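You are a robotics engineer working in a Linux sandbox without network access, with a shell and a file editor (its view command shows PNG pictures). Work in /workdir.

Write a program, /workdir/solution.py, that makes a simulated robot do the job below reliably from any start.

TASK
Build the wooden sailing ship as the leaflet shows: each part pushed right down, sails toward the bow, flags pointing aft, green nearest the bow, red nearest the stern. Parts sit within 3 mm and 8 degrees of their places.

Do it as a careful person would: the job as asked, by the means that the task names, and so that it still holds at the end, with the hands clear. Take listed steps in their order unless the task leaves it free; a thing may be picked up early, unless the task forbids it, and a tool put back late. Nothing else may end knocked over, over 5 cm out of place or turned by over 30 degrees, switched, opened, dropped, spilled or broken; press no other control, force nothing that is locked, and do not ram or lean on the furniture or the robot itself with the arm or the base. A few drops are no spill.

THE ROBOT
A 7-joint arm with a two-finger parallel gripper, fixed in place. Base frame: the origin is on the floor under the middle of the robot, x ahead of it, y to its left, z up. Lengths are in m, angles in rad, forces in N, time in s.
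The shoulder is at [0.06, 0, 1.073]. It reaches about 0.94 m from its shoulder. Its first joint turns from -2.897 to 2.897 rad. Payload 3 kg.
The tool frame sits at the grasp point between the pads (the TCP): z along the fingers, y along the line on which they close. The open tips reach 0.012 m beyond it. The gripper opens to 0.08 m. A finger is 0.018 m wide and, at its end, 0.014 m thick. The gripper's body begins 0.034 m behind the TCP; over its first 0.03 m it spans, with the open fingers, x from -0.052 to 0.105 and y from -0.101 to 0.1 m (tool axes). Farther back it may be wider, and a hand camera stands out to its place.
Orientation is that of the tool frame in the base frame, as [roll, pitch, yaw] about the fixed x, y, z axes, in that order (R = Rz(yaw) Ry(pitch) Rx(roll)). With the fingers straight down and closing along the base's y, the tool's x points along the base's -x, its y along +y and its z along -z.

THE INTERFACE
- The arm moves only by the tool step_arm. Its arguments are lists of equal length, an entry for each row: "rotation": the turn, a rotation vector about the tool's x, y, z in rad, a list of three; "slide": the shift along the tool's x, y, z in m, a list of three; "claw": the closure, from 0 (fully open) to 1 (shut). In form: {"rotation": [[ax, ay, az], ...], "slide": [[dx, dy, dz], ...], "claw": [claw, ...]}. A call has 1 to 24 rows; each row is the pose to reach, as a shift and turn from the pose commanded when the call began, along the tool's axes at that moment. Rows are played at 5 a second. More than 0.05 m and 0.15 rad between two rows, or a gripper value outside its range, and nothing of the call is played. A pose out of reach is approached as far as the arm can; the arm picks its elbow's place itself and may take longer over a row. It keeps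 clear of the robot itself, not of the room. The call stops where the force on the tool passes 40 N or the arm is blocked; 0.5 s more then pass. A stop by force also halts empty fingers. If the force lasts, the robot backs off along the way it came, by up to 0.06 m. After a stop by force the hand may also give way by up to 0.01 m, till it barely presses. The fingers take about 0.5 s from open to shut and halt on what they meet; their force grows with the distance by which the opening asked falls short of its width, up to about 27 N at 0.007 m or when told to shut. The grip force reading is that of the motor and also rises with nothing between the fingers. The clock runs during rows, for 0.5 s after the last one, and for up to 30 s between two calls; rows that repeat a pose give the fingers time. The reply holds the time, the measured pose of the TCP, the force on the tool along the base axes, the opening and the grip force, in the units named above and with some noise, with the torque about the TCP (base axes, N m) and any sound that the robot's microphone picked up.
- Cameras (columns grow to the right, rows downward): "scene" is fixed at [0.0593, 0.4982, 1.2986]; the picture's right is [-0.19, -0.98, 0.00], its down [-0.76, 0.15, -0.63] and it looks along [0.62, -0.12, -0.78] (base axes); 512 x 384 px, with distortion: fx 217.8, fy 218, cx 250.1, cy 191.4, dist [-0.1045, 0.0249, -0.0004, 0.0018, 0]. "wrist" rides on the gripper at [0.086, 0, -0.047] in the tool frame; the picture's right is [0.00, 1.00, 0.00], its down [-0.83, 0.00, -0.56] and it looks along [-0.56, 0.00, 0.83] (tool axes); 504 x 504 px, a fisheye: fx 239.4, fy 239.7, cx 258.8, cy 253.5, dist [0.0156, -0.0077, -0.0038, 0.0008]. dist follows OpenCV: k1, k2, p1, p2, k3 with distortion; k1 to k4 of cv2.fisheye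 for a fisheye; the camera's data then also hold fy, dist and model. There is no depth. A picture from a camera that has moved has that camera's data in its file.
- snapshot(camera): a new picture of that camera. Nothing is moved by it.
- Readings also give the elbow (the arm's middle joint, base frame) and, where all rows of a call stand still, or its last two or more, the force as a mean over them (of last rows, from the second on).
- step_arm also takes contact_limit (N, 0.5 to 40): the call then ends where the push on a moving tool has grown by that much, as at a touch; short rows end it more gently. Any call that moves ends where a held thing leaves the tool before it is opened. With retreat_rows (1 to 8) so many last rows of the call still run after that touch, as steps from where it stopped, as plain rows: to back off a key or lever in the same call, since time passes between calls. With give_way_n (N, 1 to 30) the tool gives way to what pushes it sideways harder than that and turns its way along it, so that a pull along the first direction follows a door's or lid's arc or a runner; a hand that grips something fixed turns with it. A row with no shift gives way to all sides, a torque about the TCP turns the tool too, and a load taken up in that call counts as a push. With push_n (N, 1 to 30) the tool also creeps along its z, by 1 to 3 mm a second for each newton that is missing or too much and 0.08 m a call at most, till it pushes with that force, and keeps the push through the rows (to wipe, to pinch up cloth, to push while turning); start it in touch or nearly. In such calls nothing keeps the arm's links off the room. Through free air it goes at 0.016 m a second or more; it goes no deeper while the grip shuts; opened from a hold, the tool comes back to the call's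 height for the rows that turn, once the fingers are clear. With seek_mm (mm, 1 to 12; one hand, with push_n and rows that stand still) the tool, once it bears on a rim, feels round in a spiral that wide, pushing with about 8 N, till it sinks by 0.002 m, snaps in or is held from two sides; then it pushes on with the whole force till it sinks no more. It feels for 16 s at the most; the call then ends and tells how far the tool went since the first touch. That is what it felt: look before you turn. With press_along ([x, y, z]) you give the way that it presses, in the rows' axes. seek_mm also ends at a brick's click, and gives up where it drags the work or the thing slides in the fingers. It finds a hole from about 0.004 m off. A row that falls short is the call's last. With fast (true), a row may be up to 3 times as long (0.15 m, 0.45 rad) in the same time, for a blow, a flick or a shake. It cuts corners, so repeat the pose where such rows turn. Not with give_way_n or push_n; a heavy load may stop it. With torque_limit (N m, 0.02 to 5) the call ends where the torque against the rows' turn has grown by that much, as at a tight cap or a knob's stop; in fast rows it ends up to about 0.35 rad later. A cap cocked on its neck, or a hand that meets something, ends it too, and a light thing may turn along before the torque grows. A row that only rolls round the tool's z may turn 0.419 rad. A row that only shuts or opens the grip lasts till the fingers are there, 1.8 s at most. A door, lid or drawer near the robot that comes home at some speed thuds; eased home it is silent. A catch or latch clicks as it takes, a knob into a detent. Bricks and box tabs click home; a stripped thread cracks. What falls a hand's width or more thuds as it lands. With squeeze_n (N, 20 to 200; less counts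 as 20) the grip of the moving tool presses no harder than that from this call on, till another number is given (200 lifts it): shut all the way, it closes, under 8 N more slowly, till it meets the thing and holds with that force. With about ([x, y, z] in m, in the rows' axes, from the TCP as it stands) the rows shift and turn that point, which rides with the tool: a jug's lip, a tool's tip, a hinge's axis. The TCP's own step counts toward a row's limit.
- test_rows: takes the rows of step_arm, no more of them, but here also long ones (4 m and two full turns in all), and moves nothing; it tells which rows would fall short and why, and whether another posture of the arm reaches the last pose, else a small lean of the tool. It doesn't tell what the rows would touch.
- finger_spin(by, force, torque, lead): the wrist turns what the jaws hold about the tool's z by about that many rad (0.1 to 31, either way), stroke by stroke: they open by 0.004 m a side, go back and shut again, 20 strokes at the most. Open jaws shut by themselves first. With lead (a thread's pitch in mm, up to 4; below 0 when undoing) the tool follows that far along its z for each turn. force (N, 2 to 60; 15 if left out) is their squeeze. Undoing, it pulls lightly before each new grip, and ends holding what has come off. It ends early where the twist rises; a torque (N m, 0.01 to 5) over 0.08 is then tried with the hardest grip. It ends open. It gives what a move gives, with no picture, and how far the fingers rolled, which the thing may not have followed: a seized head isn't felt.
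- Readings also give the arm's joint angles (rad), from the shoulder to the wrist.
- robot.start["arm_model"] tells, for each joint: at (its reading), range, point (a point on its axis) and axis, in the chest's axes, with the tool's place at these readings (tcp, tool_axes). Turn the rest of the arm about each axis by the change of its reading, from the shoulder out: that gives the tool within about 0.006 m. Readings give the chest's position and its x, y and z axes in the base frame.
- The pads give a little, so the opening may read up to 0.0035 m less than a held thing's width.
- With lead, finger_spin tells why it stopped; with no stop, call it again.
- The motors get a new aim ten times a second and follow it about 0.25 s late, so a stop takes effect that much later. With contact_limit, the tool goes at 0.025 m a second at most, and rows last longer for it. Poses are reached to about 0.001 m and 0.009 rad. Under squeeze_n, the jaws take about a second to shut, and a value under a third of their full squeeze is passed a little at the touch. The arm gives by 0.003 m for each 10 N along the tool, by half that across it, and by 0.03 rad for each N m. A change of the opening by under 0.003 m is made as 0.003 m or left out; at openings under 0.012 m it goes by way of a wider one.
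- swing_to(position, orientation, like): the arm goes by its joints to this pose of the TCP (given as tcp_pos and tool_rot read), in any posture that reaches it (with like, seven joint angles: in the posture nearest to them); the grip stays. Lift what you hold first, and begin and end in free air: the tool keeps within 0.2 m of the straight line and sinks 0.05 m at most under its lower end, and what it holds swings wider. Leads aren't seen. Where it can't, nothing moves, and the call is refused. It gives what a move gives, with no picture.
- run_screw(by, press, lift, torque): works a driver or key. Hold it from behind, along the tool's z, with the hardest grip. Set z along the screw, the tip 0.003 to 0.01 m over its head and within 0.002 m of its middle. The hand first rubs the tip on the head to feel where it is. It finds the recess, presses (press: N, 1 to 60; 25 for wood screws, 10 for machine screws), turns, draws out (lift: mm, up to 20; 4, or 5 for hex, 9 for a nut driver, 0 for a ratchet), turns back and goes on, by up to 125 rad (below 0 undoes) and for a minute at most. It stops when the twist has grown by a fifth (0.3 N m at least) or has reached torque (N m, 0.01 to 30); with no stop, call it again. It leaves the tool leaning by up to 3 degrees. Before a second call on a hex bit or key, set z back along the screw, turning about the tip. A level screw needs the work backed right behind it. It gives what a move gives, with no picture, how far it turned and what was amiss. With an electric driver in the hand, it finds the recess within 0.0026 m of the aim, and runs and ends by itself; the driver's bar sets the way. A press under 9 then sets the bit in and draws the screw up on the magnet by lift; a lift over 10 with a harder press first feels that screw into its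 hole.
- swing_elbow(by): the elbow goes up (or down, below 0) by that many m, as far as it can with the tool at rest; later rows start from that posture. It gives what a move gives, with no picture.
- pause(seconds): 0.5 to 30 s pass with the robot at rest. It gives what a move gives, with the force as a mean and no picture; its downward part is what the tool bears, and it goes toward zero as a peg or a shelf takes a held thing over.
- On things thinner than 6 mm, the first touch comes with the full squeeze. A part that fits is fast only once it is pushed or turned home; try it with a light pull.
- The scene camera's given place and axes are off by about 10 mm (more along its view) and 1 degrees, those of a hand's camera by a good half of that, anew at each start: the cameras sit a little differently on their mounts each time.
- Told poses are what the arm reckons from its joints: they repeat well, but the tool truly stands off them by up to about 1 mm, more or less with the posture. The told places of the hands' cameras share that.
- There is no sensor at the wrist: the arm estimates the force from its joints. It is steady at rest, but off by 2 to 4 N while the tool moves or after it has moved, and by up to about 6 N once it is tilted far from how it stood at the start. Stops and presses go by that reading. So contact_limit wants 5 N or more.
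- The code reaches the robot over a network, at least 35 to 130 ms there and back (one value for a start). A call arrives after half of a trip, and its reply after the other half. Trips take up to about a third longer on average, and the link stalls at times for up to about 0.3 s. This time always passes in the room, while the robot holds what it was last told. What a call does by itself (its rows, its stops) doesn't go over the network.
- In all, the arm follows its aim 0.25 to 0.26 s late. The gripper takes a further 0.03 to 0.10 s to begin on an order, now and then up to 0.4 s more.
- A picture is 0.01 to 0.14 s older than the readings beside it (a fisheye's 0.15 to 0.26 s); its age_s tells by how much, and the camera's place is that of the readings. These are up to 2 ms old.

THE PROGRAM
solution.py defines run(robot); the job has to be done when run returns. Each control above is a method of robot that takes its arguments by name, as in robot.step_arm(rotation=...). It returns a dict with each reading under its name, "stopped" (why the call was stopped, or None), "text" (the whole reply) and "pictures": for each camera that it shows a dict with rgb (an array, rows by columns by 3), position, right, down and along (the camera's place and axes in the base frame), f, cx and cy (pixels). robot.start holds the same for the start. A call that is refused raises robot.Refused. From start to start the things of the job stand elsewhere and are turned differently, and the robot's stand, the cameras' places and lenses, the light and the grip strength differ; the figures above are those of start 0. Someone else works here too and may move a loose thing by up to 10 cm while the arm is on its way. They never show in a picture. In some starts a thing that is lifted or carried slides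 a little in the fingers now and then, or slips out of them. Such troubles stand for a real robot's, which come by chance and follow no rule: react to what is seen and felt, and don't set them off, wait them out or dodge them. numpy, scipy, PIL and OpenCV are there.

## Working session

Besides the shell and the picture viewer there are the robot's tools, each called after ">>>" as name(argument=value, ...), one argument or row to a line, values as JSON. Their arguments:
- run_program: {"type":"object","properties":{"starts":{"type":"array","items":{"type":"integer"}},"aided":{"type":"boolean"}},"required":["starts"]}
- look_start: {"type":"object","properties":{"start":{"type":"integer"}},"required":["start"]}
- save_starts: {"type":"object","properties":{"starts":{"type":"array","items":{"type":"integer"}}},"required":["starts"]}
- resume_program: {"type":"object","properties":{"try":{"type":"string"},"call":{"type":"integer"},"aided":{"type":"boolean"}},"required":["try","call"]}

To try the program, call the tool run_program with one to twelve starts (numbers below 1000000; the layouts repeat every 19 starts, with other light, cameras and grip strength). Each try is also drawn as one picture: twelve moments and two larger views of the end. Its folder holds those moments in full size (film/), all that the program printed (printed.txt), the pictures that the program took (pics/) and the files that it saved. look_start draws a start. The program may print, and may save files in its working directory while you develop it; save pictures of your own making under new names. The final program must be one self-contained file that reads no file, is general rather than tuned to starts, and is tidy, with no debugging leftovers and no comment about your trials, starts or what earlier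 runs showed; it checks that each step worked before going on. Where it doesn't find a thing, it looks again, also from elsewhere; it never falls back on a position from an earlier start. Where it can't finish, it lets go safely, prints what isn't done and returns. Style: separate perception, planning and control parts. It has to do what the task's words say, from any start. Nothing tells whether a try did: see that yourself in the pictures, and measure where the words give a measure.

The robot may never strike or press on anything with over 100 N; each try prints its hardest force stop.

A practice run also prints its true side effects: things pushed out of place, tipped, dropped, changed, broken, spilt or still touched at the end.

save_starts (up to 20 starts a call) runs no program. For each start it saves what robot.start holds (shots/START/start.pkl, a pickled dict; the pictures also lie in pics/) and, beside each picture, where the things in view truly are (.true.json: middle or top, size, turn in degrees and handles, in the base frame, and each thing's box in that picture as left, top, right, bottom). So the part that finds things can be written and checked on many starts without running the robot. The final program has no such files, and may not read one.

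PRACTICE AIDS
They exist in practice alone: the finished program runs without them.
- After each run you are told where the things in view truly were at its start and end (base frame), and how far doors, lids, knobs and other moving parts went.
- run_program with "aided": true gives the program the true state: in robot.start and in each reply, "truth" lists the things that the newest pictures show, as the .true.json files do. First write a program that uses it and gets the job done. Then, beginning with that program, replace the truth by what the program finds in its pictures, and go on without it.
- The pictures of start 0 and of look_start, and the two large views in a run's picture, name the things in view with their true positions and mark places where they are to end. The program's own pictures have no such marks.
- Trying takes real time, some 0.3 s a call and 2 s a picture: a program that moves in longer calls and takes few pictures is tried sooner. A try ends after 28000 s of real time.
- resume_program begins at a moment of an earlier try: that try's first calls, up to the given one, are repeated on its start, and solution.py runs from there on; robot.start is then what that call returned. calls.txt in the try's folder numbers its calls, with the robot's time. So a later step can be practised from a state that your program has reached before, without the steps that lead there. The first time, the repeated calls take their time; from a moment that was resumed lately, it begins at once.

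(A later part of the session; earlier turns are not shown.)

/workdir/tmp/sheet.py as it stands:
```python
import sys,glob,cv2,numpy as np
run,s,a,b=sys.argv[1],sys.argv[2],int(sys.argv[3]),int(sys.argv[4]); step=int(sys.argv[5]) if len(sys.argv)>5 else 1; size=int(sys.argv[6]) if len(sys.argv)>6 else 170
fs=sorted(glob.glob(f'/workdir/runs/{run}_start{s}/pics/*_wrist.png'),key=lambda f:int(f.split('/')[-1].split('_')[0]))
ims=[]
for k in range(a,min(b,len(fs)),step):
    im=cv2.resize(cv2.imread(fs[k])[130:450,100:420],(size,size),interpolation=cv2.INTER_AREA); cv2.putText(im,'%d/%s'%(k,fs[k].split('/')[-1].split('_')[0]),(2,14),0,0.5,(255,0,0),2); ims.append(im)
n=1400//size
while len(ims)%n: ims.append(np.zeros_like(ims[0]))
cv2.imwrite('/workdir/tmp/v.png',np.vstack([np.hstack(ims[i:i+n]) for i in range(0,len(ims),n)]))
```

```bash
cd /workdir; python tmp/sheet.py 035 242 33 187 2 155; cat src/i_moves.py
```

```text
# =============================================================================
# Planning: moves
# =============================================================================

# The part to take and how. With a seat, it is meant for that seat; direct tells whether it gets there in this grasp.
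# With a drag, the part is only pulled over the bench by so much.
Move = collections.namedtuple("Move", "cost thing stance seat direct drag", defaults=[None, None, None, False, None])
NO_MOVE = Move(np.inf)


class Planner:
    def __init__(self, kin, scene):
        self.kin, self.scene = kin, scene

    def seat_poses(self, seat):
        return [self.scene.hull.pose @ T for T in seat.poses]

    def seat_site(self, seat, grasps, without=()):
        return Site(self.kin, seat.kind, self.seat_poses(seat), grasps, self.scene.obstacles(without))

    def pick_site(self, thing, without=(), more=(), grasps=None):
        grasps = grasps_of(thing.kind) if grasps is None else grasps
        return Site(self.kin, thing.kind, [thing.pose], grasps, self.scene.obstacles([thing, *without], more))

    def tipping(self, thing, without=(), more=()):
        """The stance from which to tip over a sail that stands on its back, or None; its width is zero."""
        if not on_its_back(thing.kind, thing.pose):
            return None
        obstacles, (fallen, paths) = self.scene.obstacles([thing, *without], more), tipping_push(thing)
        fallen, stances = Body(thing.shape, fallen), []
        others = [other for other in self.scene.loose if other is not thing and other not in without]
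        at_the_edge = self.scene.on_bench(fallen.middle)[1] < 0.02
        if at_the_edge or any(fallen.clearance(other.skin).min() < 6 * MM for other in others):
            return None
        for path in paths:
            grasps = Grasps(inverse(thing.pose) @ path, *np.zeros((2, len(path))))
            site = Site(self.kin, thing.kind, [thing.pose], grasps, obstacles)
            if np.isfinite(cost := site.costs(range(len(path))).max()):
                stances.append(site.stance(0))
                stances[-1].cost = cost + 0.5 * abs(thing.pose[:3, 2] @ path[0][:3, 1])
        return min(stances, key=lambda stance: stance.cost, default=None)

    def dragging(self, thing):
        """The best move that drags a part which cannot be taken toward the open."""
        best, grasps, obstacles = NO_MOVE, nips(thing), self.scene.obstacles([thing])
        start, nearby = self.pick_site(thing, grasps=grasps), obstacles.near(thing.middle, 0.2)
        for way in (length * level(angle) for angle in np.arange(0, 360, 30) * DEG for length in (0.05, 0.09)):
            bodies = [Body(thing.shape, shifted(thing.pose, share * way)) for share in (0.3, 0.65, 1)]
            if all(body.clearance(nearby).min(initial=1) > 0 for body in bodies):
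                siting = self.siting(thing.kind, bodies[-1].middle, obstacles.floor_plan(0.04)[obstacles.cells(bodies[-1].middle)])
                end = Site(self.kin, thing.kind, [bodies[-1].pose], grasps, obstacles)
                stance, cost = best_pick(start, 4 * siting, end, best.cost)
                best = Move(cost, thing, stance, drag=way) if stance else best
        return best

    def siting(self, kind, spots, room):
        """The cost of spots with this room to tall things: a part lies best in the open, well on the bench, in easy reach."""
        inward, reach = self.scene.on_bench(spots)[..., 1], np.linalg.norm((spots - self.kin.shoulder)[..., :2], axis=-1)
        return ramp(room, 0.15, 0.06) + ramp(inward - kind.shape.radius, 0.08, 0.03) + ramp(abs(reach - 0.53), 0, 0.25)

    def finishing(self, kind, site=None):
        """For each grasp, the cost of putting the part into the seat at the site; with no site, of holding it upright."""
        return tilt_cost(grasps_of(kind).poses) if site is None else site.costs(range(len(site.grasps))).min(0)

    def impatience(self, kind):
        """Each detour that was made already makes a further one look dearer."""
        return 0.6 * self.scene.detours[kind] ** 2

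    def values(self, kind, finishing):
        from_rest, by_rest = regrasp_values(kind, finishing)
        return from_rest, by_rest + self.impatience(kind)

    def covering(self, thing):
        """The loose parts that lie over this one."""
        def lies_over(other):
            points = apply(other.pose, other.shape.rough)
            points = points[thing.clearance(points) > 1.5 * MM]
            return thing.hides(thing.middle - 5 * EZ, points).sum() > 2

        return [other for other in neighbours(thing, self.scene.loose, 0.0) if lies_over(other)]

    def in_the_way(self, move):
        """The loose parts that hinder the hand in the move."""
        tool, others = move.stance.tool, [other for other in self.scene.loose if other is not move.thing]
        shifts = np.outer(RISE, tool[2, :3])
        shifts = np.r_[shifts, shifts + move.stance.way @ tool[:3, :3]]
        rooms = [hand_room(apply(inverse(tool) @ other.pose, other.shape.rough), move.stance.width, shifts) for other in others]
        return [others[k] for k in np.argsort(rooms) if rooms[k] < 0.5]

    def best_move(self, pairs, without=(), more=(), limit=np.inf):
        """The cheapest way to begin with one of the pairs of a part and its seat; with no seat, the part is put aside."""
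        def weigh(thing, seat, site, onward, then=None):
            nonlocal best
            stance, cost = best_pick(site, onward + delays[seat], then, best.cost)
            if stance:
                best = Move(cost, thing, stance, seat, then is not None)

        best = NO_MOVE._replace(cost=limit)
        sites = {thing: self.pick_site(thing, without, more) for thing in dict(pairs)}
        delays = {seat: 0.4 * k for k, seat in enumerate(dict.fromkeys(seat for _, seat in pairs))}
        targets = {seat: seat and self.seat_site(seat, grasps_of(seat.kind), sites) for seat in delays}
        values = functools.cache(lambda kind, seat: self.values(kind, self.finishing(kind, targets[seat])))
        for thing, seat in pairs:
            if seat:
                weigh(thing, seat, sites[thing], 0.0, targets[seat])
        for thing, seat in pairs:
            if best.cost > MOVE_COST + 1 + delays[seat]:
                weigh(thing, seat, sites[thing], values(thing.kind, seat)[1])
                if stance := self.tipping(thing, without, more):
                    onward = values(thing.kind, seat)[0][leaning_rest(thing.kind)]
                    cost = stance.cost + onward + delays[seat] + MOVE_COST * (1 if seat else 2)
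                    best = min(best, Move(cost, thing, stance, seat, False), key=lambda move: move.cost)
        for thing, seat in pairs:
            if best.cost > MOVE_COST + 3 + delays[seat] and not racked(thing):
                grasps, rests, costs = makeshifts(thing)
                onward = (costs + values(thing.kind, seat)[0][rests]).min(1) + MOVE_COST + self.impatience(thing.kind)
                weigh(thing, seat, self.pick_site(thing, without, more, grasps), onward)
        return best if best.thing else NO_MOVE

    def next_move(self, pairs, depth=2):
        """The best move for one of the pairs, or one that puts aside a part which is in the way."""
        best = self.best_move([(thing, seat) for thing, seat in pairs if not self.covering(thing)])
        for thing, seat in dict(pairs[::-1]).items():
            if depth and best.cost > 2 * MOVE_COST + 1:
                free = self.best_move([(thing, seat)], self.scene.loose, limit=best.cost - MOVE_COST)
                blockers = list(dict.fromkeys(self.covering(thing) + self.in_the_way(free))) if free.thing else []
                for blocker in blockers[:2]:
                    first = self.next_move([(blocker, None)], depth - 1)
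                    cost = free.cost + first.cost + MOVE_COST * (len(blockers) - 1)
                    best = min(best, first._replace(cost=cost), key=lambda move: move.cost)
        return best

    def move_toward(self, seats):
        """The best move toward filling one of the seats. At need it pulls a part from under another, or goes closer to things."""
        pairs = [(thing, seat) for seat in seats for thing in self.scene.loose if thing.kind is seat.kind]
        pairs = [pair for pair in pairs if globals().get("DEV", {}).get("only", pair[0]) is pair[0]]  #DBG
        best, caution = NO_MOVE, 1.0
        ways = (self.next_move, 1.0, 0), (self.next_move, 0.1, 6), (self.best_move, 1.0, 15), (self.best_move, 0.1, 20)
        for plan, self.scene.caution, risk in ways:
            if best.cost > risk + 2 * MOVE_COST and (move := plan(pairs)).cost + risk < best.cost:
                best, caution = move._replace(cost=move.cost + risk), self.scene.caution
        self.scene.caution = caution
        return best

    def drag_out(self, things):
        """The best move that drags out one of the parts; at need the hand goes closer to things."""
        for self.scene.caution, thing in itertools.product((1.0, 0.1), things):
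            if (move := self.dragging(thing)).thing:
                return move
        self.scene.caution = 1.0
        return NO_MOVE

    def precaution(self, seats):
        """A move that puts aside a part which would be hard to get at once these seats are filled."""
        coming = self.scene.as_seated(seats)
        for thing in self.scene.loose:
            if any(np.linalg.norm((thing.middle - part.middle)[:2]) < 0.13 + part.shape.radius for part in coming):
                finishing = self.finishing(thing.kind)
                onward = np.minimum(finishing, regrasp_values(thing.kind, finishing)[1])
                later = best_pick(self.pick_site(thing, self.scene.loose, coming), onward)[1]
                if later > MOVE_COST + 1:
                    later = min(later, self.best_move([(thing, None)], self.scene.loose, coming, later).cost)
                    if self.best_move([(thing, None)], self.scene.loose, limit=later - 1.5).thing:
                        move = self.next_move([(thing, None)])
                        if move.thing:
                            return move
        return NO_MOVE

    def free_places(self, kind, obstacles, covered, hand):
        """A few good places on the bench for each heading, with their costs, for a part that covers these points.

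        hand: the points of the hand that lays it there.
        """
        along = self.scene.on_bench(self.scene.hull.middle)[0]
        grid = np.mgrid[along - 0.45:along + 0.45:0.01, 0.05:0.4:0.01, 0:1].reshape(3, -1).T
        spots = apply(self.scene.bench, grid)
        low, siting = obstacles.floor_plan(MM), self.siting(kind, spots, obstacles.floor_plan(0.04)[obstacles.cells(spots)])
        siting += sum(ramp(np.linalg.norm((spots - place)[:, :2], axis=1), 0.14, 0.07) for place in self.scene.cleared)
        heights = cv2.dilate(obstacles.heights, np.ones((5, 5)))
        covered, hand = thinned(covered * (1, 1, 0), 8 * MM), thinned(hand[hand[:, 2] < 0.12], 0.025)
        for R in (turn(EZ * yaw * DEG) for yaw in range(0, 360, 30)):
            room = low[obstacles.cells(spots[:, None] + covered @ R.T)].min(1)
            costs = siting + ramp(room, 0.035, 0.016) + 20 * (room < 8 * MM)
            ranks = costs + 5 * (heights[obstacles.cells(spots[:, None] + hand @ R.T)] > BENCH_Z + hand[:, 2] - 4 * MM).any(1)
            for _ in range(6):
                best = ranks.argmin()
                yield pose(R, spots[best]), costs[best]
                ranks[np.linalg.norm(spots - spots[best], axis=1) < 0.06] = np.inf

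    def releases(self, kind, grasp, from_rest):
        """A few good ways to let the held part go (its pose over the bench, its rest, the cost), and the grasps they take."""
        if by_flap(kind, grasp)[0]:
            return [(on_hub_edge(grasp), leaning_rest(kind), 0)], rolling_path(grasp).only([0, -1])
        heights, rests, costs = (table[0] for table in lay_options(kind, grasp))
        totals = np.minimum(costs, 30) + np.minimum(from_rest[rests], 20) * (1 + self.scene.detours[kind] / 4)
        leans = {*np.argsort(totals)[:2], *(np.argmin(totals + weight * tilt_cost(LEANING)) for weight in (1, 3, 10, 1000))}
        return [(pose(LEANING[k, :3, :3] @ grasp.poses[0, :3, :3].T, heights[k] * EZ), rests[k], totals[k] - tilt_cost(LEANING[k]))
                for k in leans], grasp

    def lay_down(self, kind, grasp, seat=None):
        """The stance in which to lay the held part on the bench, and the pose to which it should come; it is meant for the seat."""
        finishing = self.finishing(kind, seat and self.seat_site(seat, grasps_of(kind)))
        from_rest, by_rest = self.values(kind, finishing)
        releases, grasps = self.releases(kind, grasp, from_rest)
        coming = self.scene.as_seated(itertools.chain(*STEPS) if seat is None else [])
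        crowd, options = self.scene.obstacles(more=coming), []
        for at, rest, cost in releases:
            fallen = shifted(toppled(kind, at, kind.rests[rest][0]), -BENCH_Z * EZ)
            poses = pose(None, -apply(fallen, kind.centre) * (1, 1, 0)) @ [shifted(at, 0.1 * MM * EZ), fallen]
            covered, hand = spread_over(poses, kind.shape.rough), spread_over(poses[0] @ grasps.poses, PALM.rough)
            for place, siting in self.free_places(kind, crowd, np.concatenate(covered), np.concatenate(hand)):
                options.append((*place @ poses, rest, cost + siting))
        site = Site(self.kin, kind, [at for at, *_ in options], grasps, self.scene.obstacles())
        costs = site.costs(range(len(grasps))).max(1) + [cost for *_, cost in options]
        best, least = (None, None), np.inf
        for k in np.argsort(costs)[:40]:
            if costs[k] < least - 0.3:
                _, fallen, rest, _ = options[k]
                thing = Thing(kind, squared(kind, fallen))
                onward = best_pick(self.pick_site(thing, more=coming), np.minimum(finishing, by_rest), limit=from_rest[rest] + 4)[1]
                if stance := self.tipping(thing, more=coming):
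                    onward = min(onward, stance.cost + MOVE_COST + from_rest[leaning_rest(kind)])
                cost = costs[k] + np.clip(np.nan_to_num(onward - min(from_rest[rest], 20)), 0, 5)
                if cost < least:
                    best, least = (site.stances[k, 0], thing.pose), cost
        return best
```

View /workdir/tmp/v.png

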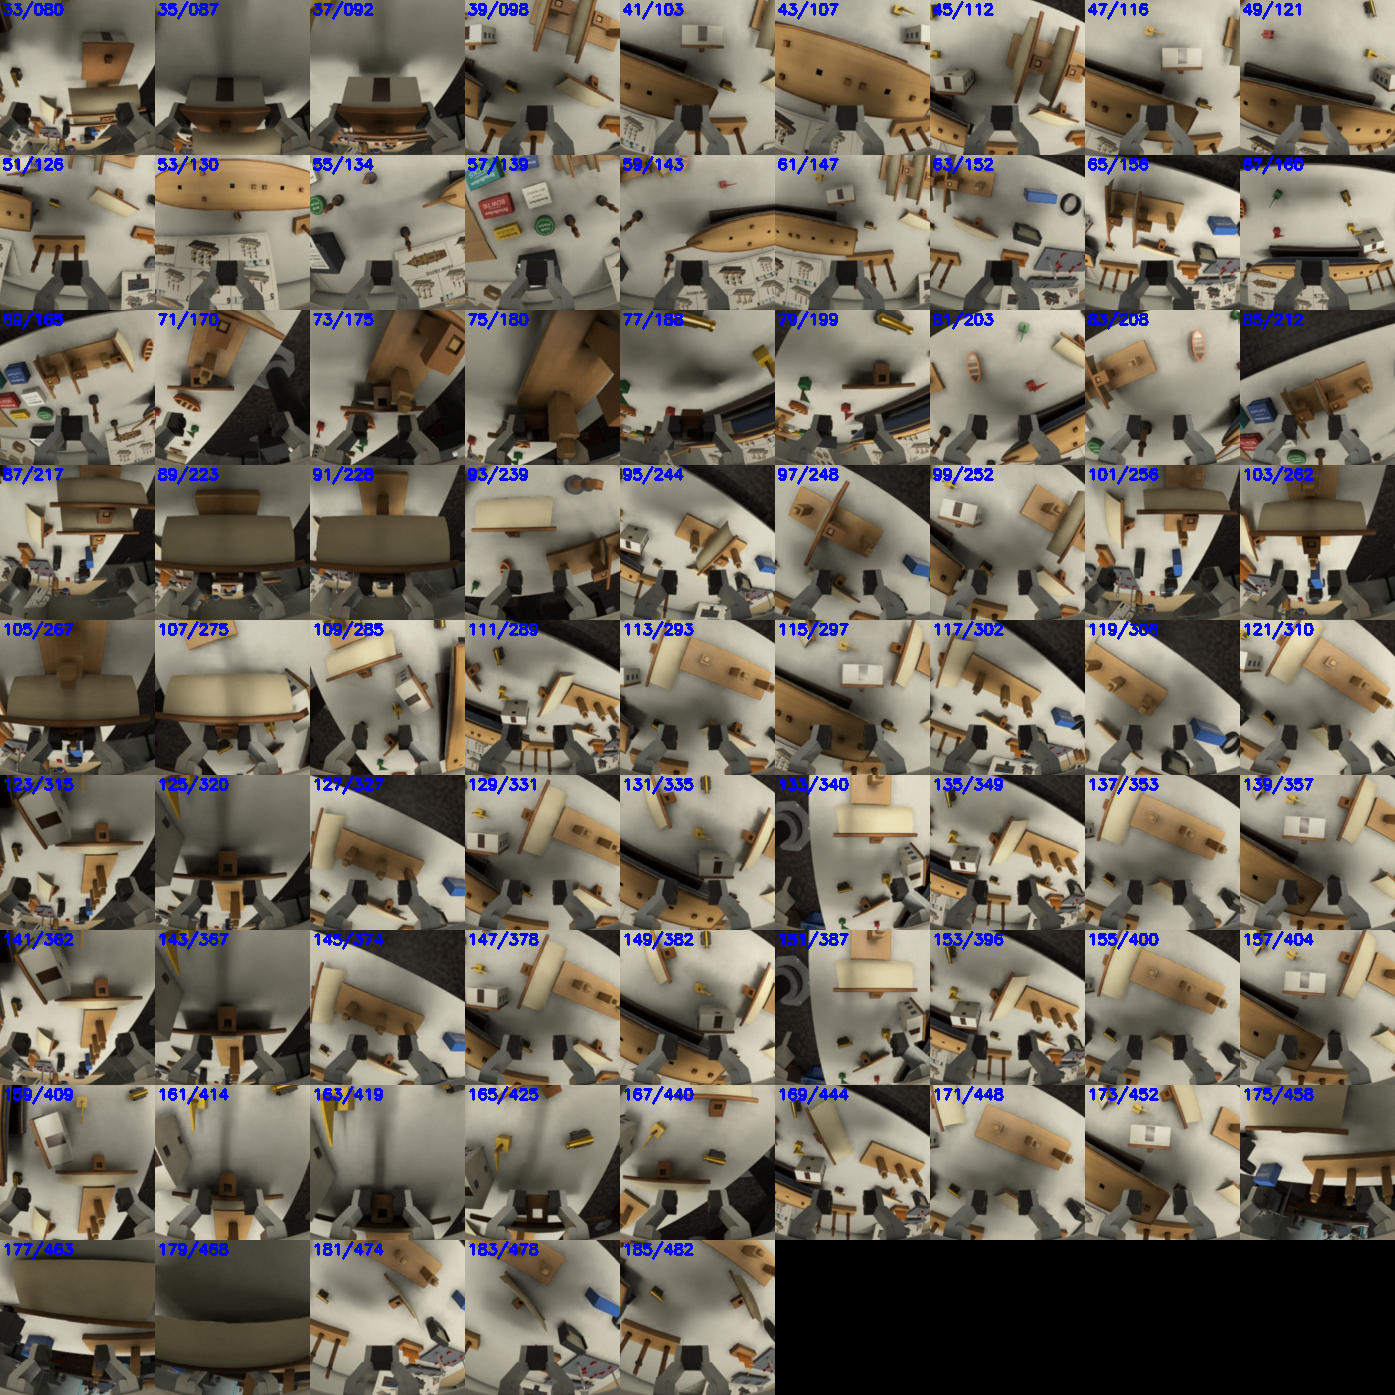

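```bash
cd /workdir; cat src/e_find.py; cat dev/rl.py
```

```text
# =============================================================================
# Perception: finding the kit's things
# =============================================================================

class Volume:
    """A box of space above the bench, in cells.

    evidence[m] tells how well each cell fits material m in the views; evidence[BENCH] how likely it is filled at all.
    """

    CELL = 3 * MM

    def __init__(self, bench, low, high, views, screens):
        """low and high are corners in the bench's frame; screens are bodies known to block the sight."""
        self.frame = bench @ pose(None, low) @ np.diag([self.CELL] * 3 + [1]) @ pose(None, (0.5, 0.5, 0.5))
        self.unframe = np.linalg.inv(self.frame)
        self.counts = np.ceil(np.subtract(high, low) / self.CELL).astype(int)
        self.evidence = np.zeros((len(TONES), *self.counts), np.uint8)
        sights = [(view, view.bare, view.mask & ~view.covered_by(screens)) for view in views]
        nx, ny, nz = self.counts - 1
        for x, y in itertools.product(range(1, nx, 16), range(1, ny, 16)):
            self.fill(np.mgrid[x:min(x + 16, nx), y:min(y + 16, ny), :nz].reshape(3, -1).T, sights)
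        before_floor = self.evidence[:, :, :max(0, int((0.03 - low[1]) / self.CELL))]
        before_floor[BENCH] = np.minimum(before_floor[BENCH], np.delete(before_floor, [BENCH, DARK], 0).max(0) | 1)

    def fill(self, cells, sights):
        """Drops the cells through which two views see the bare bench, and rates the others."""
        points = apply(self.frame, cells).astype(np.float32)
        middle = points.mean(0)
        sights = sorted(sights, key=lambda s: np.linalg.norm(s[0].eye - middle))
        sights = list(itertools.islice((s for s in sights if s[0].mask[s[0].index(points[::397])].any()), 10))
        doubts, left = np.zeros(len(points), np.uint8), np.arange(len(points))
        for view, bare, _ in sights:
            doubts[left] += bare[view.index(points[left])]
            left = left[doubts[left] < 2]
        points = points[left]
        total, weight = np.zeros((len(left), len(TONES)), np.float32), np.full(len(left), 0.2, np.float32)
        for view, _, clear in sights:
            at = view.index(points)
            near = clear[at] / np.float32(np.sum((view.eye - middle) ** 2) / 0.05)
            total += near[:, None] * view.materials[at]
            weight += near
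        total /= weight[:, None]
        total[:, BENCH] = np.clip(255 - 2 * total[:, BENCH], 2, 255)
        self.evidence[(slice(None), *cells[left].T)] = total.T / (1 + doubts[left])

    def cells_with(self, material, least):
        cells = np.flatnonzero(self.evidence[material] > 255 * least)
        return apply(self.frame, np.transpose(np.unravel_index(cells, self.counts)))

    def look_up(self, poses, points, materials):
        """The evidence (0 to 255) for the materials at the points, for each of the poses."""
        poses = (self.unframe @ poses)[:, :3].astype(np.float32)
        poses[:, :, 3] += 0.5
        points = np.c_[points, np.ones(len(points))].T.astype(np.float32)
        found = []
        for some in np.array_split(poses, len(poses) * points.size // 100000 + 1):
            flat = materials.astype(np.int32)
            for axis, count in enumerate(self.counts.tolist()):
                flat = flat * count + (some[:, axis] @ points).clip(0, count - 1).astype(np.int32)
            found.append(self.evidence.take(flat))
        return np.concatenate(found)

    def erase(self, body, margin=CELL):
        """Takes out the cells that the body accounts for."""
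        ends = apply(self.unframe @ body.pose, body.shape.corners)
        low, high = (np.maximum(e, 0).astype(int) for e in (ends.min(0) - margin / self.CELL, ends.max(0) + margin / self.CELL + 2))
        cells = np.argwhere(self.evidence[(BENCH, *map(slice, low, high))]) + low
        self.evidence[(slice(None), *cells[body.clearance(apply(self.frame, cells)) < margin].T)] = 0


@functools.cache
def probes(shape, count):
    """Points to test a pose with, and what to find there: the materials under the skin, and air beyond the edges."""
    shares = np.sqrt(np.bincount(shape.skin_materials, minlength=GREY)[:GREY] / len(shape.skin_materials))
    shares[shares < 0.25] = 0
    picks = [np.flatnonzero(shape.skin_materials == m)[:int(count * share / shares.sum())] for m, share in enumerate(shares)]
    picks = np.concatenate(picks)
    outward = unit(shape.edge_left + shape.edge_right + 0.3 * unit(shape.edge_points - shape.middle))
    around = np.random.default_rng(0).permutation(shape.edge_points + 7 * MM * outward)
    around = around[shape.clearance(around) > 4 * MM][:count]
    return (np.r_[shape.skin_points[picks] - MM * shape.skin_normals[picks], around],
            np.r_[shape.skin_materials[picks], np.full(len(around), BENCH)])


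def likeness(volume, shape, poses, count):
    """How well the volume shows the shape at each of the poses."""
    points, materials = probes(shape, count)
    groups = (materials[:, None] == np.unique(materials)).astype(np.float32)
    crowded, *each = (volume.look_up(poses, points, materials) @ (groups / groups.sum(0) / 255)).T
    sunk = BENCH_Z - (poses[:, 2, :3] @ shape.outmost.T).min(1) - poses[:, 2, 3]
    return np.exp(np.log(np.add(each, 0.02)).mean(0)) * abs(1 - crowded) ** 1.5 * np.clip(1.5 - sunk / (6 * MM), 0.05, 1)


def by_tilt(rests):
    """The rests in groups that are tilted alike."""
    groups = collections.defaultdict(list)
    for T, margin in rests:
        groups[round(T[2, 2], 1)].append((T, margin))
    return groups.values()


def scatter(volume, kind, rests, rng, tries, loosely):
    """Random poses that put the kind's most telling material on cells that show it: in these rests, or loosely so."""
    shape = kind.shape
    material = max(set(shape.skin_materials) - {GREY}, key=lambda m: (m > DARK or m == CLOTH, np.sum(shape.skin_materials == m)))
    cells = volume.cells_with(material, 0.4)
    if not len(cells):
        return np.eye(4)[None]
    odds = np.array([margin * (len(rests) if T[2, 2] > 0.99 else 1) + 0.03 for T, margin in rests])
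    poses = rng.choice([T for T, _ in rests], tries, p=odds / odds.sum())
    if loosely:
        poses[:, :3] = turn(rng.normal(0, (0.15, 0.4, 0), (tries, 3))) @ poses[:, :3]
    poses[:, :3] = turn(np.outer(rng.uniform(0, 2 * np.pi, tries), EZ)) @ poses[:, :3]
    anchors = rng.choice(shape.skin_points[shape.skin_materials == material], tries)
    anchors = (poses[:, :3, :3] @ anchors[..., None])[..., 0] + poses[:, :3, 3]
    cells = cells[np.argsort(cells[:, 2])]
    first, last = (np.searchsorted(cells[:, 2], BENCH_Z + anchors[:, 2] + z) for z in (-4 * MM, 0.09 if loosely else 4 * MM))
    chosen = cells[np.minimum(first + (rng.random(tries) ** 2 * (last - first)).astype(int), len(cells) - 1)]
    poses[:, :3, 3] += chosen - anchors
    if not loosely:
        poses[:, 2, 3] += BENCH_Z + anchors[:, 2] - chosen[:, 2]
    return poses


def propose(volume, kind, rests, rng, count, loosely):
    """The likeliest poses of a kind, bred from random ones."""
    shape = kind.shape
    poses = scatter(volume, kind, rests, rng, 60000 if len(rests) == len(kind.rests) else 15000, loosely)
    scores = likeness(volume, shape, poses, 30)
    play = 1.0 if loosely else 0.0
    for keep, brood, step in ((40, 25, 6), (20, 25, 5), (10, 30, 4), (6, 40, 3), (4, 40, 2), (2, 60, 1.2)):
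        poses = np.repeat(poses[distinct(shape, poses, scores, keep * count)], brood, 0)
        twists = rng.normal(size=(len(poses), 6)) * (1, 1, play, play, play, 1) * step * MM * np.repeat([1, 1.5 / shape.radius], 3)
        twists *= rng.random(twists.shape) < 0.6
        twists[::brood] = 0
        middles = poses[:, :3, :3] @ shape.middle + poses[:, :3, 3]
        poses[:, :3, :3] = turn(twists[:, 3:]) @ poses[:, :3, :3]
        poses[:, :3, 3] = middles + twists[:, :3] - poses[:, :3, :3] @ shape.middle
        scores = likeness(volume, shape, poses, 80 if step > 3 else 200)
    return [poses[k] for k in distinct(shape, poses, scores, count) if scores[k] > 0.12]


def distinct(shape, poses, scores, count):
    """The indices of the best poses: no two alike, and only a few at any one place."""
    order = np.argsort(-scores)[:4000]
    middles = (poses[order, :3, :3] @ shape.middle + poses[order, :3, 3]).T.astype(np.float32)
    turns = poses[order, :3, :3].reshape(-1, 9).astype(np.float32)
    merit, chosen = scores[order] + 1e-6, []
    while len(chosen) < count and merit.any():
        best = merit.argmax()
        chosen.append(order[best])
        apart = np.sqrt(np.square(middles - middles[:, best, None]).sum(0))
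        merit[apart < max(15 * MM, 0.6 * shape.radius)] *= 0.3 ** (1 / count ** 0.9)
        merit[(apart < 6 * MM) & (turns @ turns[best] > 2.85)] = 0
    return chosen


def nearest_views(views, point, count):
    showing = [view for view in views if view.mask[view.index(point)]]
    return sorted(showing, key=lambda view: np.linalg.norm(view.eye - point))[:count]


def neighbours(body, bodies, reach=0.06):
    """The other bodies that are near enough to hide a part of this one."""
    return [b for b in bodies if b is not body and b.clearance(body.middle[None])[0] < body.shape.radius + reach]


def colour_match(body, views, others):
    """How well the pixels that should show the body fit its materials."""
    shape = body.shape
    picks = np.flatnonzero(shape.skin_materials != GREY)[:250]
    points, normals = apply(body.pose, shape.skin_points[picks]), shape.skin_normals[picks] @ body.pose[:3, :3].T
    matched = shown = 0
    for view in views:
        facing = np.sum(normals * unit(view.eye - points), 1)
        seen = np.flatnonzero((facing > 0.2) & view.shows(points))
        for screen in (body, *others):
            seen = seen[~screen.hides(view.eye, points[seen] + 0.3 * MM * normals[seen])]
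        matched += facing[seen] @ view.materials[(*view.index(points[seen]), shape.skin_materials[picks[seen]])] / 255
        shown += facing[seen].sum()
    return matched / (shown + 5)


def settle(thing, views, others, reaches=(5, 3, 2), spread=(4 * MM,) * 3 + (0.15,) * 3, frame=None):
    """Fits the thing to the views and rates the result."""
    others = neighbours(thing, others)
    if thing.kind.slots is not None:
        thing.pose, spread = upright(thing.pose), np.multiply(spread, (1, 1, 0.01, 0.001, 0.001, 1))
    support = fit(thing, views, others, reaches, spread, frame) if views else 0
    thing.merit = support * np.sqrt(colour_match(thing, views, others))
    return thing


def look_alikes(thing):
    """The poses in which the thing looks much the same: turned about its z and, for a fallen mast, end for end."""
    ends = [thing.pose]
    if thing.kind in MASTS and not racked(thing):
        ends.append(thing.pose @ pose(turn(EY * np.pi), EZ * (thing.shape.size[2] - 12 * MM)))
    return [at @ pose(turn(EZ * angle * DEG)) for at in ends for angle in (0, *thing.kind.alike)]


def best_variant(thing, views, others, rng=None, shakes=0):
    """The best fit among the poses in which the thing looks much the same and some random starts around it."""
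    others = [other for other in others if other is not thing]
    best = max((settle(Thing(thing.kind, at), views, others) for at in look_alikes(thing)), key=lambda t: t.merit)
    for _ in range(shakes):
        levers = np.sqrt(np.sum(best.shape.size ** 2) - best.shape.size ** 2) / 2
        twist = np.r_[rng.normal(0, 2.5 * MM, 3), best.pose[:3, :3] @ rng.normal(0, np.minimum(4 * MM / levers, 0.3))]
        shaken = settle(Thing(thing.kind, nudged(best.pose, twist, best.middle)), views, others)
        best = max(best, shaken, key=lambda t: t.merit)
    return best


def overlap(a, b):
    """The larger share of either body's skin that lies inside the other or on it."""
    if np.linalg.norm(a.middle - b.middle) > a.shape.radius + b.shape.radius:
        return 0.0
    return max(np.mean(x.clearance(apply(y.pose, y.shape.skin_points[:300])) < 0.5 * MM) for x, y in ((a, b), (b, a)))


def fits_in(thing, others):
    """Whether the thing rests on something and sinks into nothing, apart from a rack's slot."""
    height = thing.lowest - BENCH_Z
    if height < -8 * MM:
        return False
    if height > 10 * MM and thing.kind not in SAILS:
        if all(other.kind is LEAFLET or other.clearance(thing.skin[:300]).min() > 6 * MM for other in others):
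            return False
    return all(overlap(thing, other) < (0.3 if thing.kind.holds(other.kind) or other.kind.holds(thing.kind) else 0.12)
               for other in others)


def slot_pose(place, angle):
    return pose(turn(EZ * angle * DEG), np.multiply(place, MM))


def slot_candidates(things, kinds):
    """Parts that may sit in the slots of these things, and racks in whose slots these things may sit."""
    parts = [Thing(kind, rack.pose @ slot_pose(place, angle)) for rack in things
             for kind, place in rack.kind.slots or () if kind in kinds for angle in (0, *rack.kind.alike)]
    racks = [Thing(rack, part.pose @ inverse(slot_pose(place, 0))) for part in things for rack in kinds
             for kind, place in rack.slots or () if kind is part.kind and part.pose[2, 2] > 0.98]
    return parts + [Thing(rack.kind, upright(rack.pose)) for rack in racks if abs(rack.pose[2, 3] - BENCH_Z) < 8 * MM]


def upright(T):
    """The pose, set straight on the bench."""
    return pose(turn(EZ * heading(T[:3, 0])), (*T[:2, 3], BENCH_Z))


def find_things(volume, wanted, views, known, rng):
    """Looks for as many things of each kind as wanted tells, beside the known ones; the plainest are taken first."""
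    found, doubtful, missing = [], [], collections.Counter(wanted)

    def refined(thing, least):
        shakes = 0 if thing.merit > 0.65 else 2 if thing.merit < least - 0.15 else 5
        close = nearest_views(views, thing.middle, 6)
        thing = best_variant(thing, close, known + found, rng, shakes)
        sibling = SIBLINGS.get(thing.kind)
        if sibling and thing.merit > least - 0.1:
            other = best_variant(Thing(sibling, thing.pose), close, known + found, rng, 2)
            return max(thing, other, key=lambda t: t.merit + 2 * t.shape.radius - (not fits_in(t, known + found)))
        return thing

    def take(thing, least):
        if thing.merit <= least:
            doubtful.append(thing)
        elif missing[thing.kind] and fits_in(thing, known + found):
            found.append(thing)
            missing[thing.kind] -= 1
            volume.erase(thing)

    def choose(candidates, least):
        candidates = [t for t in candidates if fits_in(t, known + found)]
        for thing in candidates:
            settle(thing, nearest_views(views, thing.middle, 5), known + found, (6, 4, 2))
        for thing in sorted(candidates, key=lambda t: -t.merit - t.shape.radius):
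            if missing[thing.kind] and thing.merit > 0.3 and fits_in(thing, known + found):
                take(refined(thing, least), least)

    def lacking(kinds):
        return [kind for kind in kinds if missing[kind]]

    def search(kinds, least, loosely):
        choose([Thing(kind, at) for kind in lacking(kinds)
                for at in propose(volume, kind, kind.rests, rng, 2 + 2 * missing[kind], loosely)], least)

    for least, loosely in ((0.6, False), (0.55, True), (0.5, False), (0.48, True), (0.46, True)):
        choose(slot_candidates(known + found, lacking(RACKS)), least - 0.07)
        search(RACKS + [CABIN], least - 0.07, False)
        choose(slot_candidates(known + found, lacking(PARTS)), least - 0.07)
        search(SAILS, least, True)
        search([kind for kind in PARTS if kind not in SAILS], least, loosely)
    choose([Thing(kind, at) for kind in lacking(PARTS) for rests in by_tilt(kind.rests)
            for at in propose(volume, kind, rests, rng, 2 + missing[kind], False)], 0.46)
    for thing in sorted(doubtful, key=lambda t: -t.merit):
        take(thing, 0.42)
    return found
from common import *
import os
def rdir(run,start=None): return glob.glob(f'/workdir/runs/{run:03d}_start{"*" if start is None else start}')[0]
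class Run:
    def __init__(s,run,start=None):
        s.dir=rdir(run,start); s.d=pickle.load(open(s.dir+'/state.pkl','rb'))
        s.files=sorted(glob.glob(f'{s.dir}/pics/*_wrist.png'),key=lambda f:int(f.split('/')[-1].split('_')[0]))
        s.files=s.files[len(s.files)-max(len(s.files)-1,0):]
        s.states=s.d['states']; View.mount_error=s.states[0]['mount_error']
    def v(s,p):
        "p as in the log (1-based: the picture just taken)"
        m=s.d['pics'][p-1]; v=View(vw.load(s.files[p-1]),m['tool'],m['opening']); v.truth=m['truth']; v.meta=m; return v
    def state(s,call): return [x for x in s.states if x['call']<=call][-1]
    def scene(s,call):
        st=s.state(call); sc=Scene(); kinds={k.name:k for k in RACKS+PARTS+[LEAFLET]}
        sc.bench,sc.hull,sc.failures=st['bench'],Thing(HULL,st['hull']),st['failures']
        sc.add([Thing(kinds[n],p) for n,p in st['things']]); sc.clutter=st['clutter']
        sc.seated.update({seat:Thing(seat.kind,st['seated'][seat.name]) for seats in STEPS for seat in seats if seat.name in st['seated']})
        return sc
SEATS={s.name:s for seats in STEPS for s in seats}
```

```bash
cd /workdir; cat src/c_cam.py
```

```text
# =============================================================================
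# Perception: pictures
# =============================================================================

# Per material: ranges of log brightness against the bench, of hue in degrees and of saturation.
TONES = {BENCH: ((-0.5, 9), (-999, 999), (-9, 0.085)), PINE: ((-1.5, 9), (45, 69), (0.22, 0.9)),
         TEAK: ((-9, 9), (28, 60), (0.17, 9)), CLOTH: ((-1.3, 9), (57, 85), (0.09, 0.32)),
         DARK: ((-9, -0.7), (-999, 999), (-9, 0.35)), YELLOW: ((-9, 9), (64, 88), (0.3, 9)),
         RED: ((-9, 9), (-12, 16), (0.17, 9)), GREEN: ((-9, 9), (125, 215), (0.12, 9))}
TONE_BLUR = (0.35, 8, 0.06)


def material_map(rgb):
    """For each pixel, how well it fits each material (0 to 255), whatever the light and the colour cast."""
    logs = np.log(rgb + 6)
    glaring = (rgb > 245).any(2) & (rgb > 215).all(2)
    pale = ~glaring & (logs[..., 2] > np.percentile(logs[::4, ::4, 2], 93) - 0.45)
    tone = cv2.transform(logs, np.array([[1 / 3, 1 / 3, 1 / 3], [1, -1, 0], [0, 1, -1]]))
    light, warm, green = cv2.split(tone - np.median(tone[pale][::7], 0))
    saturation = np.hypot(warm, green) * ~glaring
    plain = ((saturation < 0.05) & (light > -0.8)).astype(np.float32)
    light -= cv2.blur(plain * light, (41, 41)) / (cv2.blur(plain, (41, 41)) + 0.03)
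    measures = light, (np.degrees(np.arctan2(green, warm)) + 90) % 360 - 90, saturation
    fits = np.empty(light.shape + (len(TONES),), np.uint8)
    for material, ranges in TONES.items():
        margins = [np.minimum(m - low, high - m) / blur for m, (low, high), blur in zip(measures, ranges, TONE_BLUR)]
        fits[..., material] = 255 * np.clip(np.minimum.reduce(margins) + 0.5, 0, 1)
    return fits


def camera_pose(picture):
    axes = np.array([picture["right"], picture["down"], picture["along"]], float).T
    return pose(Rotation.from_matrix(axes).as_matrix(), picture["position"])


class View:
    """A picture of the hand's fisheye camera, with the tool's pose and opening at that moment."""

    mount_error = np.eye(4)

    def __init__(self, picture, tool, opening):
        self.told, self.tool, self.opening = camera_pose(picture), tool, opening
        self.focal = np.array([picture["f"], picture["fy"]], np.float32)
        self.centre = np.array([picture["cx"], picture["cy"]], np.float32)
        self.dist = np.array(picture["dist"], np.float32)
        self.rgb = np.asarray(picture["rgb"])
        self.hand = fingers_at(tool, opening) + [Body(PALM_FRONT, tool)]
        self._mask_made_for = None

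    @property
    def camera(self):
        return self.told @ View.mount_error

    @property
    def eye(self):
        return self.camera[:3, 3]

    @property
    @functools.lru_cache(8)
    def smooth(self):
        return cv2.GaussianBlur(self.rgb.astype(np.float32), (0, 0), 0.55)

    def materials(self):
        return material_map(self.smooth)

    def lens(self):
        """The pixels inside the lens's circle."""
        inside = np.zeros(self.rgb.shape[:2], np.uint8)
        cv2.circle(inside, np.round(self.centre).astype(int), int(1.05 * self.focal[0]), 1, -1)
        return np.pad(inside[4:-4, 4:-4], 4) > 0

    @property
    def mask(self):
        """The pixels that show the room rather than the hand."""
        if self._mask_made_for is not View.mount_error:
            hand = cv2.dilate(self.covered_by(self.hand).astype(np.uint8), np.ones((5, 5)))
            self._mask, self._mask_made_for = self.lens & (hand == 0), View.mount_error
        return self._mask

    @property
    def bare(self):
        """The pixels that surely show the bare bench."""
        return self.mask & (cv2.erode(np.ascontiguousarray(self.materials[..., BENCH]), np.ones((3, 3))) > 150)

    def covered_by(self, bodies):
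        """The pixels in which the bodies appear."""
        covered = np.zeros(self.rgb.shape[:2], np.uint8)
        for body in bodies:
            for solid in body.shape.solids:
                local = apply(inverse(self.camera) @ body.pose, solid.wire)
                local = local[local[:, 2] > 0.1 * np.linalg.norm(local, axis=1)]
                if len(local) > 2:
                    ring = local[cv2.convexHull((local[:, :2] / local[:, 2:]).astype(np.float32), returnPoints=False)[:, 0]]
                    fine = np.linspace(ring, np.roll(ring, -1, 0), 8, endpoint=False, axis=1).reshape(-1, 3)
                    cv2.fillPoly(covered, [np.round(self.pixels(fine) * 8).astype(np.int32)], 1, shift=3)
        return covered > 0

    def pixels(self, local):
        """Pixel of points that are given in the camera's own frame."""
        radius = np.sqrt(local[..., 0] ** 2 + local[..., 1] ** 2) + 1e-9
        angle = np.arctan2(radius, local[..., 2])
        square, k = angle * angle, self.dist
        scale = angle * (1 + square * (k[0] + square * (k[1] + square * (k[2] + square * k[3])))) / radius
        return local[..., :2] * scale[..., None] * self.focal + self.centre

    def project(self, points):
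        return self.pixels(apply(inverse(self.camera).astype(points.dtype), points))

    def index(self, points):
        """Rows and columns of the pixels at which points appear."""
        pixels = (self.project(points) + 0.5).astype(np.int32)
        return pixels[..., 1].clip(0, self.rgb.shape[0] - 1), pixels[..., 0].clip(0, self.rgb.shape[1] - 1)

    def shows(self, points):
        """Whether points are inside the picture and not behind the hand."""
        at = self.index(points)
        shown = self.mask[at]
        close = np.flatnonzero(~shown & self.lens[at] & (np.linalg.norm(points - self.eye, axis=1) < 0.16))
        for body in self.hand if len(close) else ():
            close = close[~body.hides(self.eye, points[close], 0.8 * MM)]
        shown[close] = True
        return shown


def sample(image, pixels):
    """Values of an image between its pixels; zero outside of it."""
    flat = pixels.reshape(-1, 2).astype(np.float32)
    padded = np.resize(flat, (len(flat) // 1024 + 1, 1024, 2))
    values = cv2.remap(image, padded, None, cv2.INTER_LINEAR)
    return values.reshape((-1,) + image.shape[2:])[:len(flat)].reshape(pixels.shape[:-1] + image.shape[2:])
```

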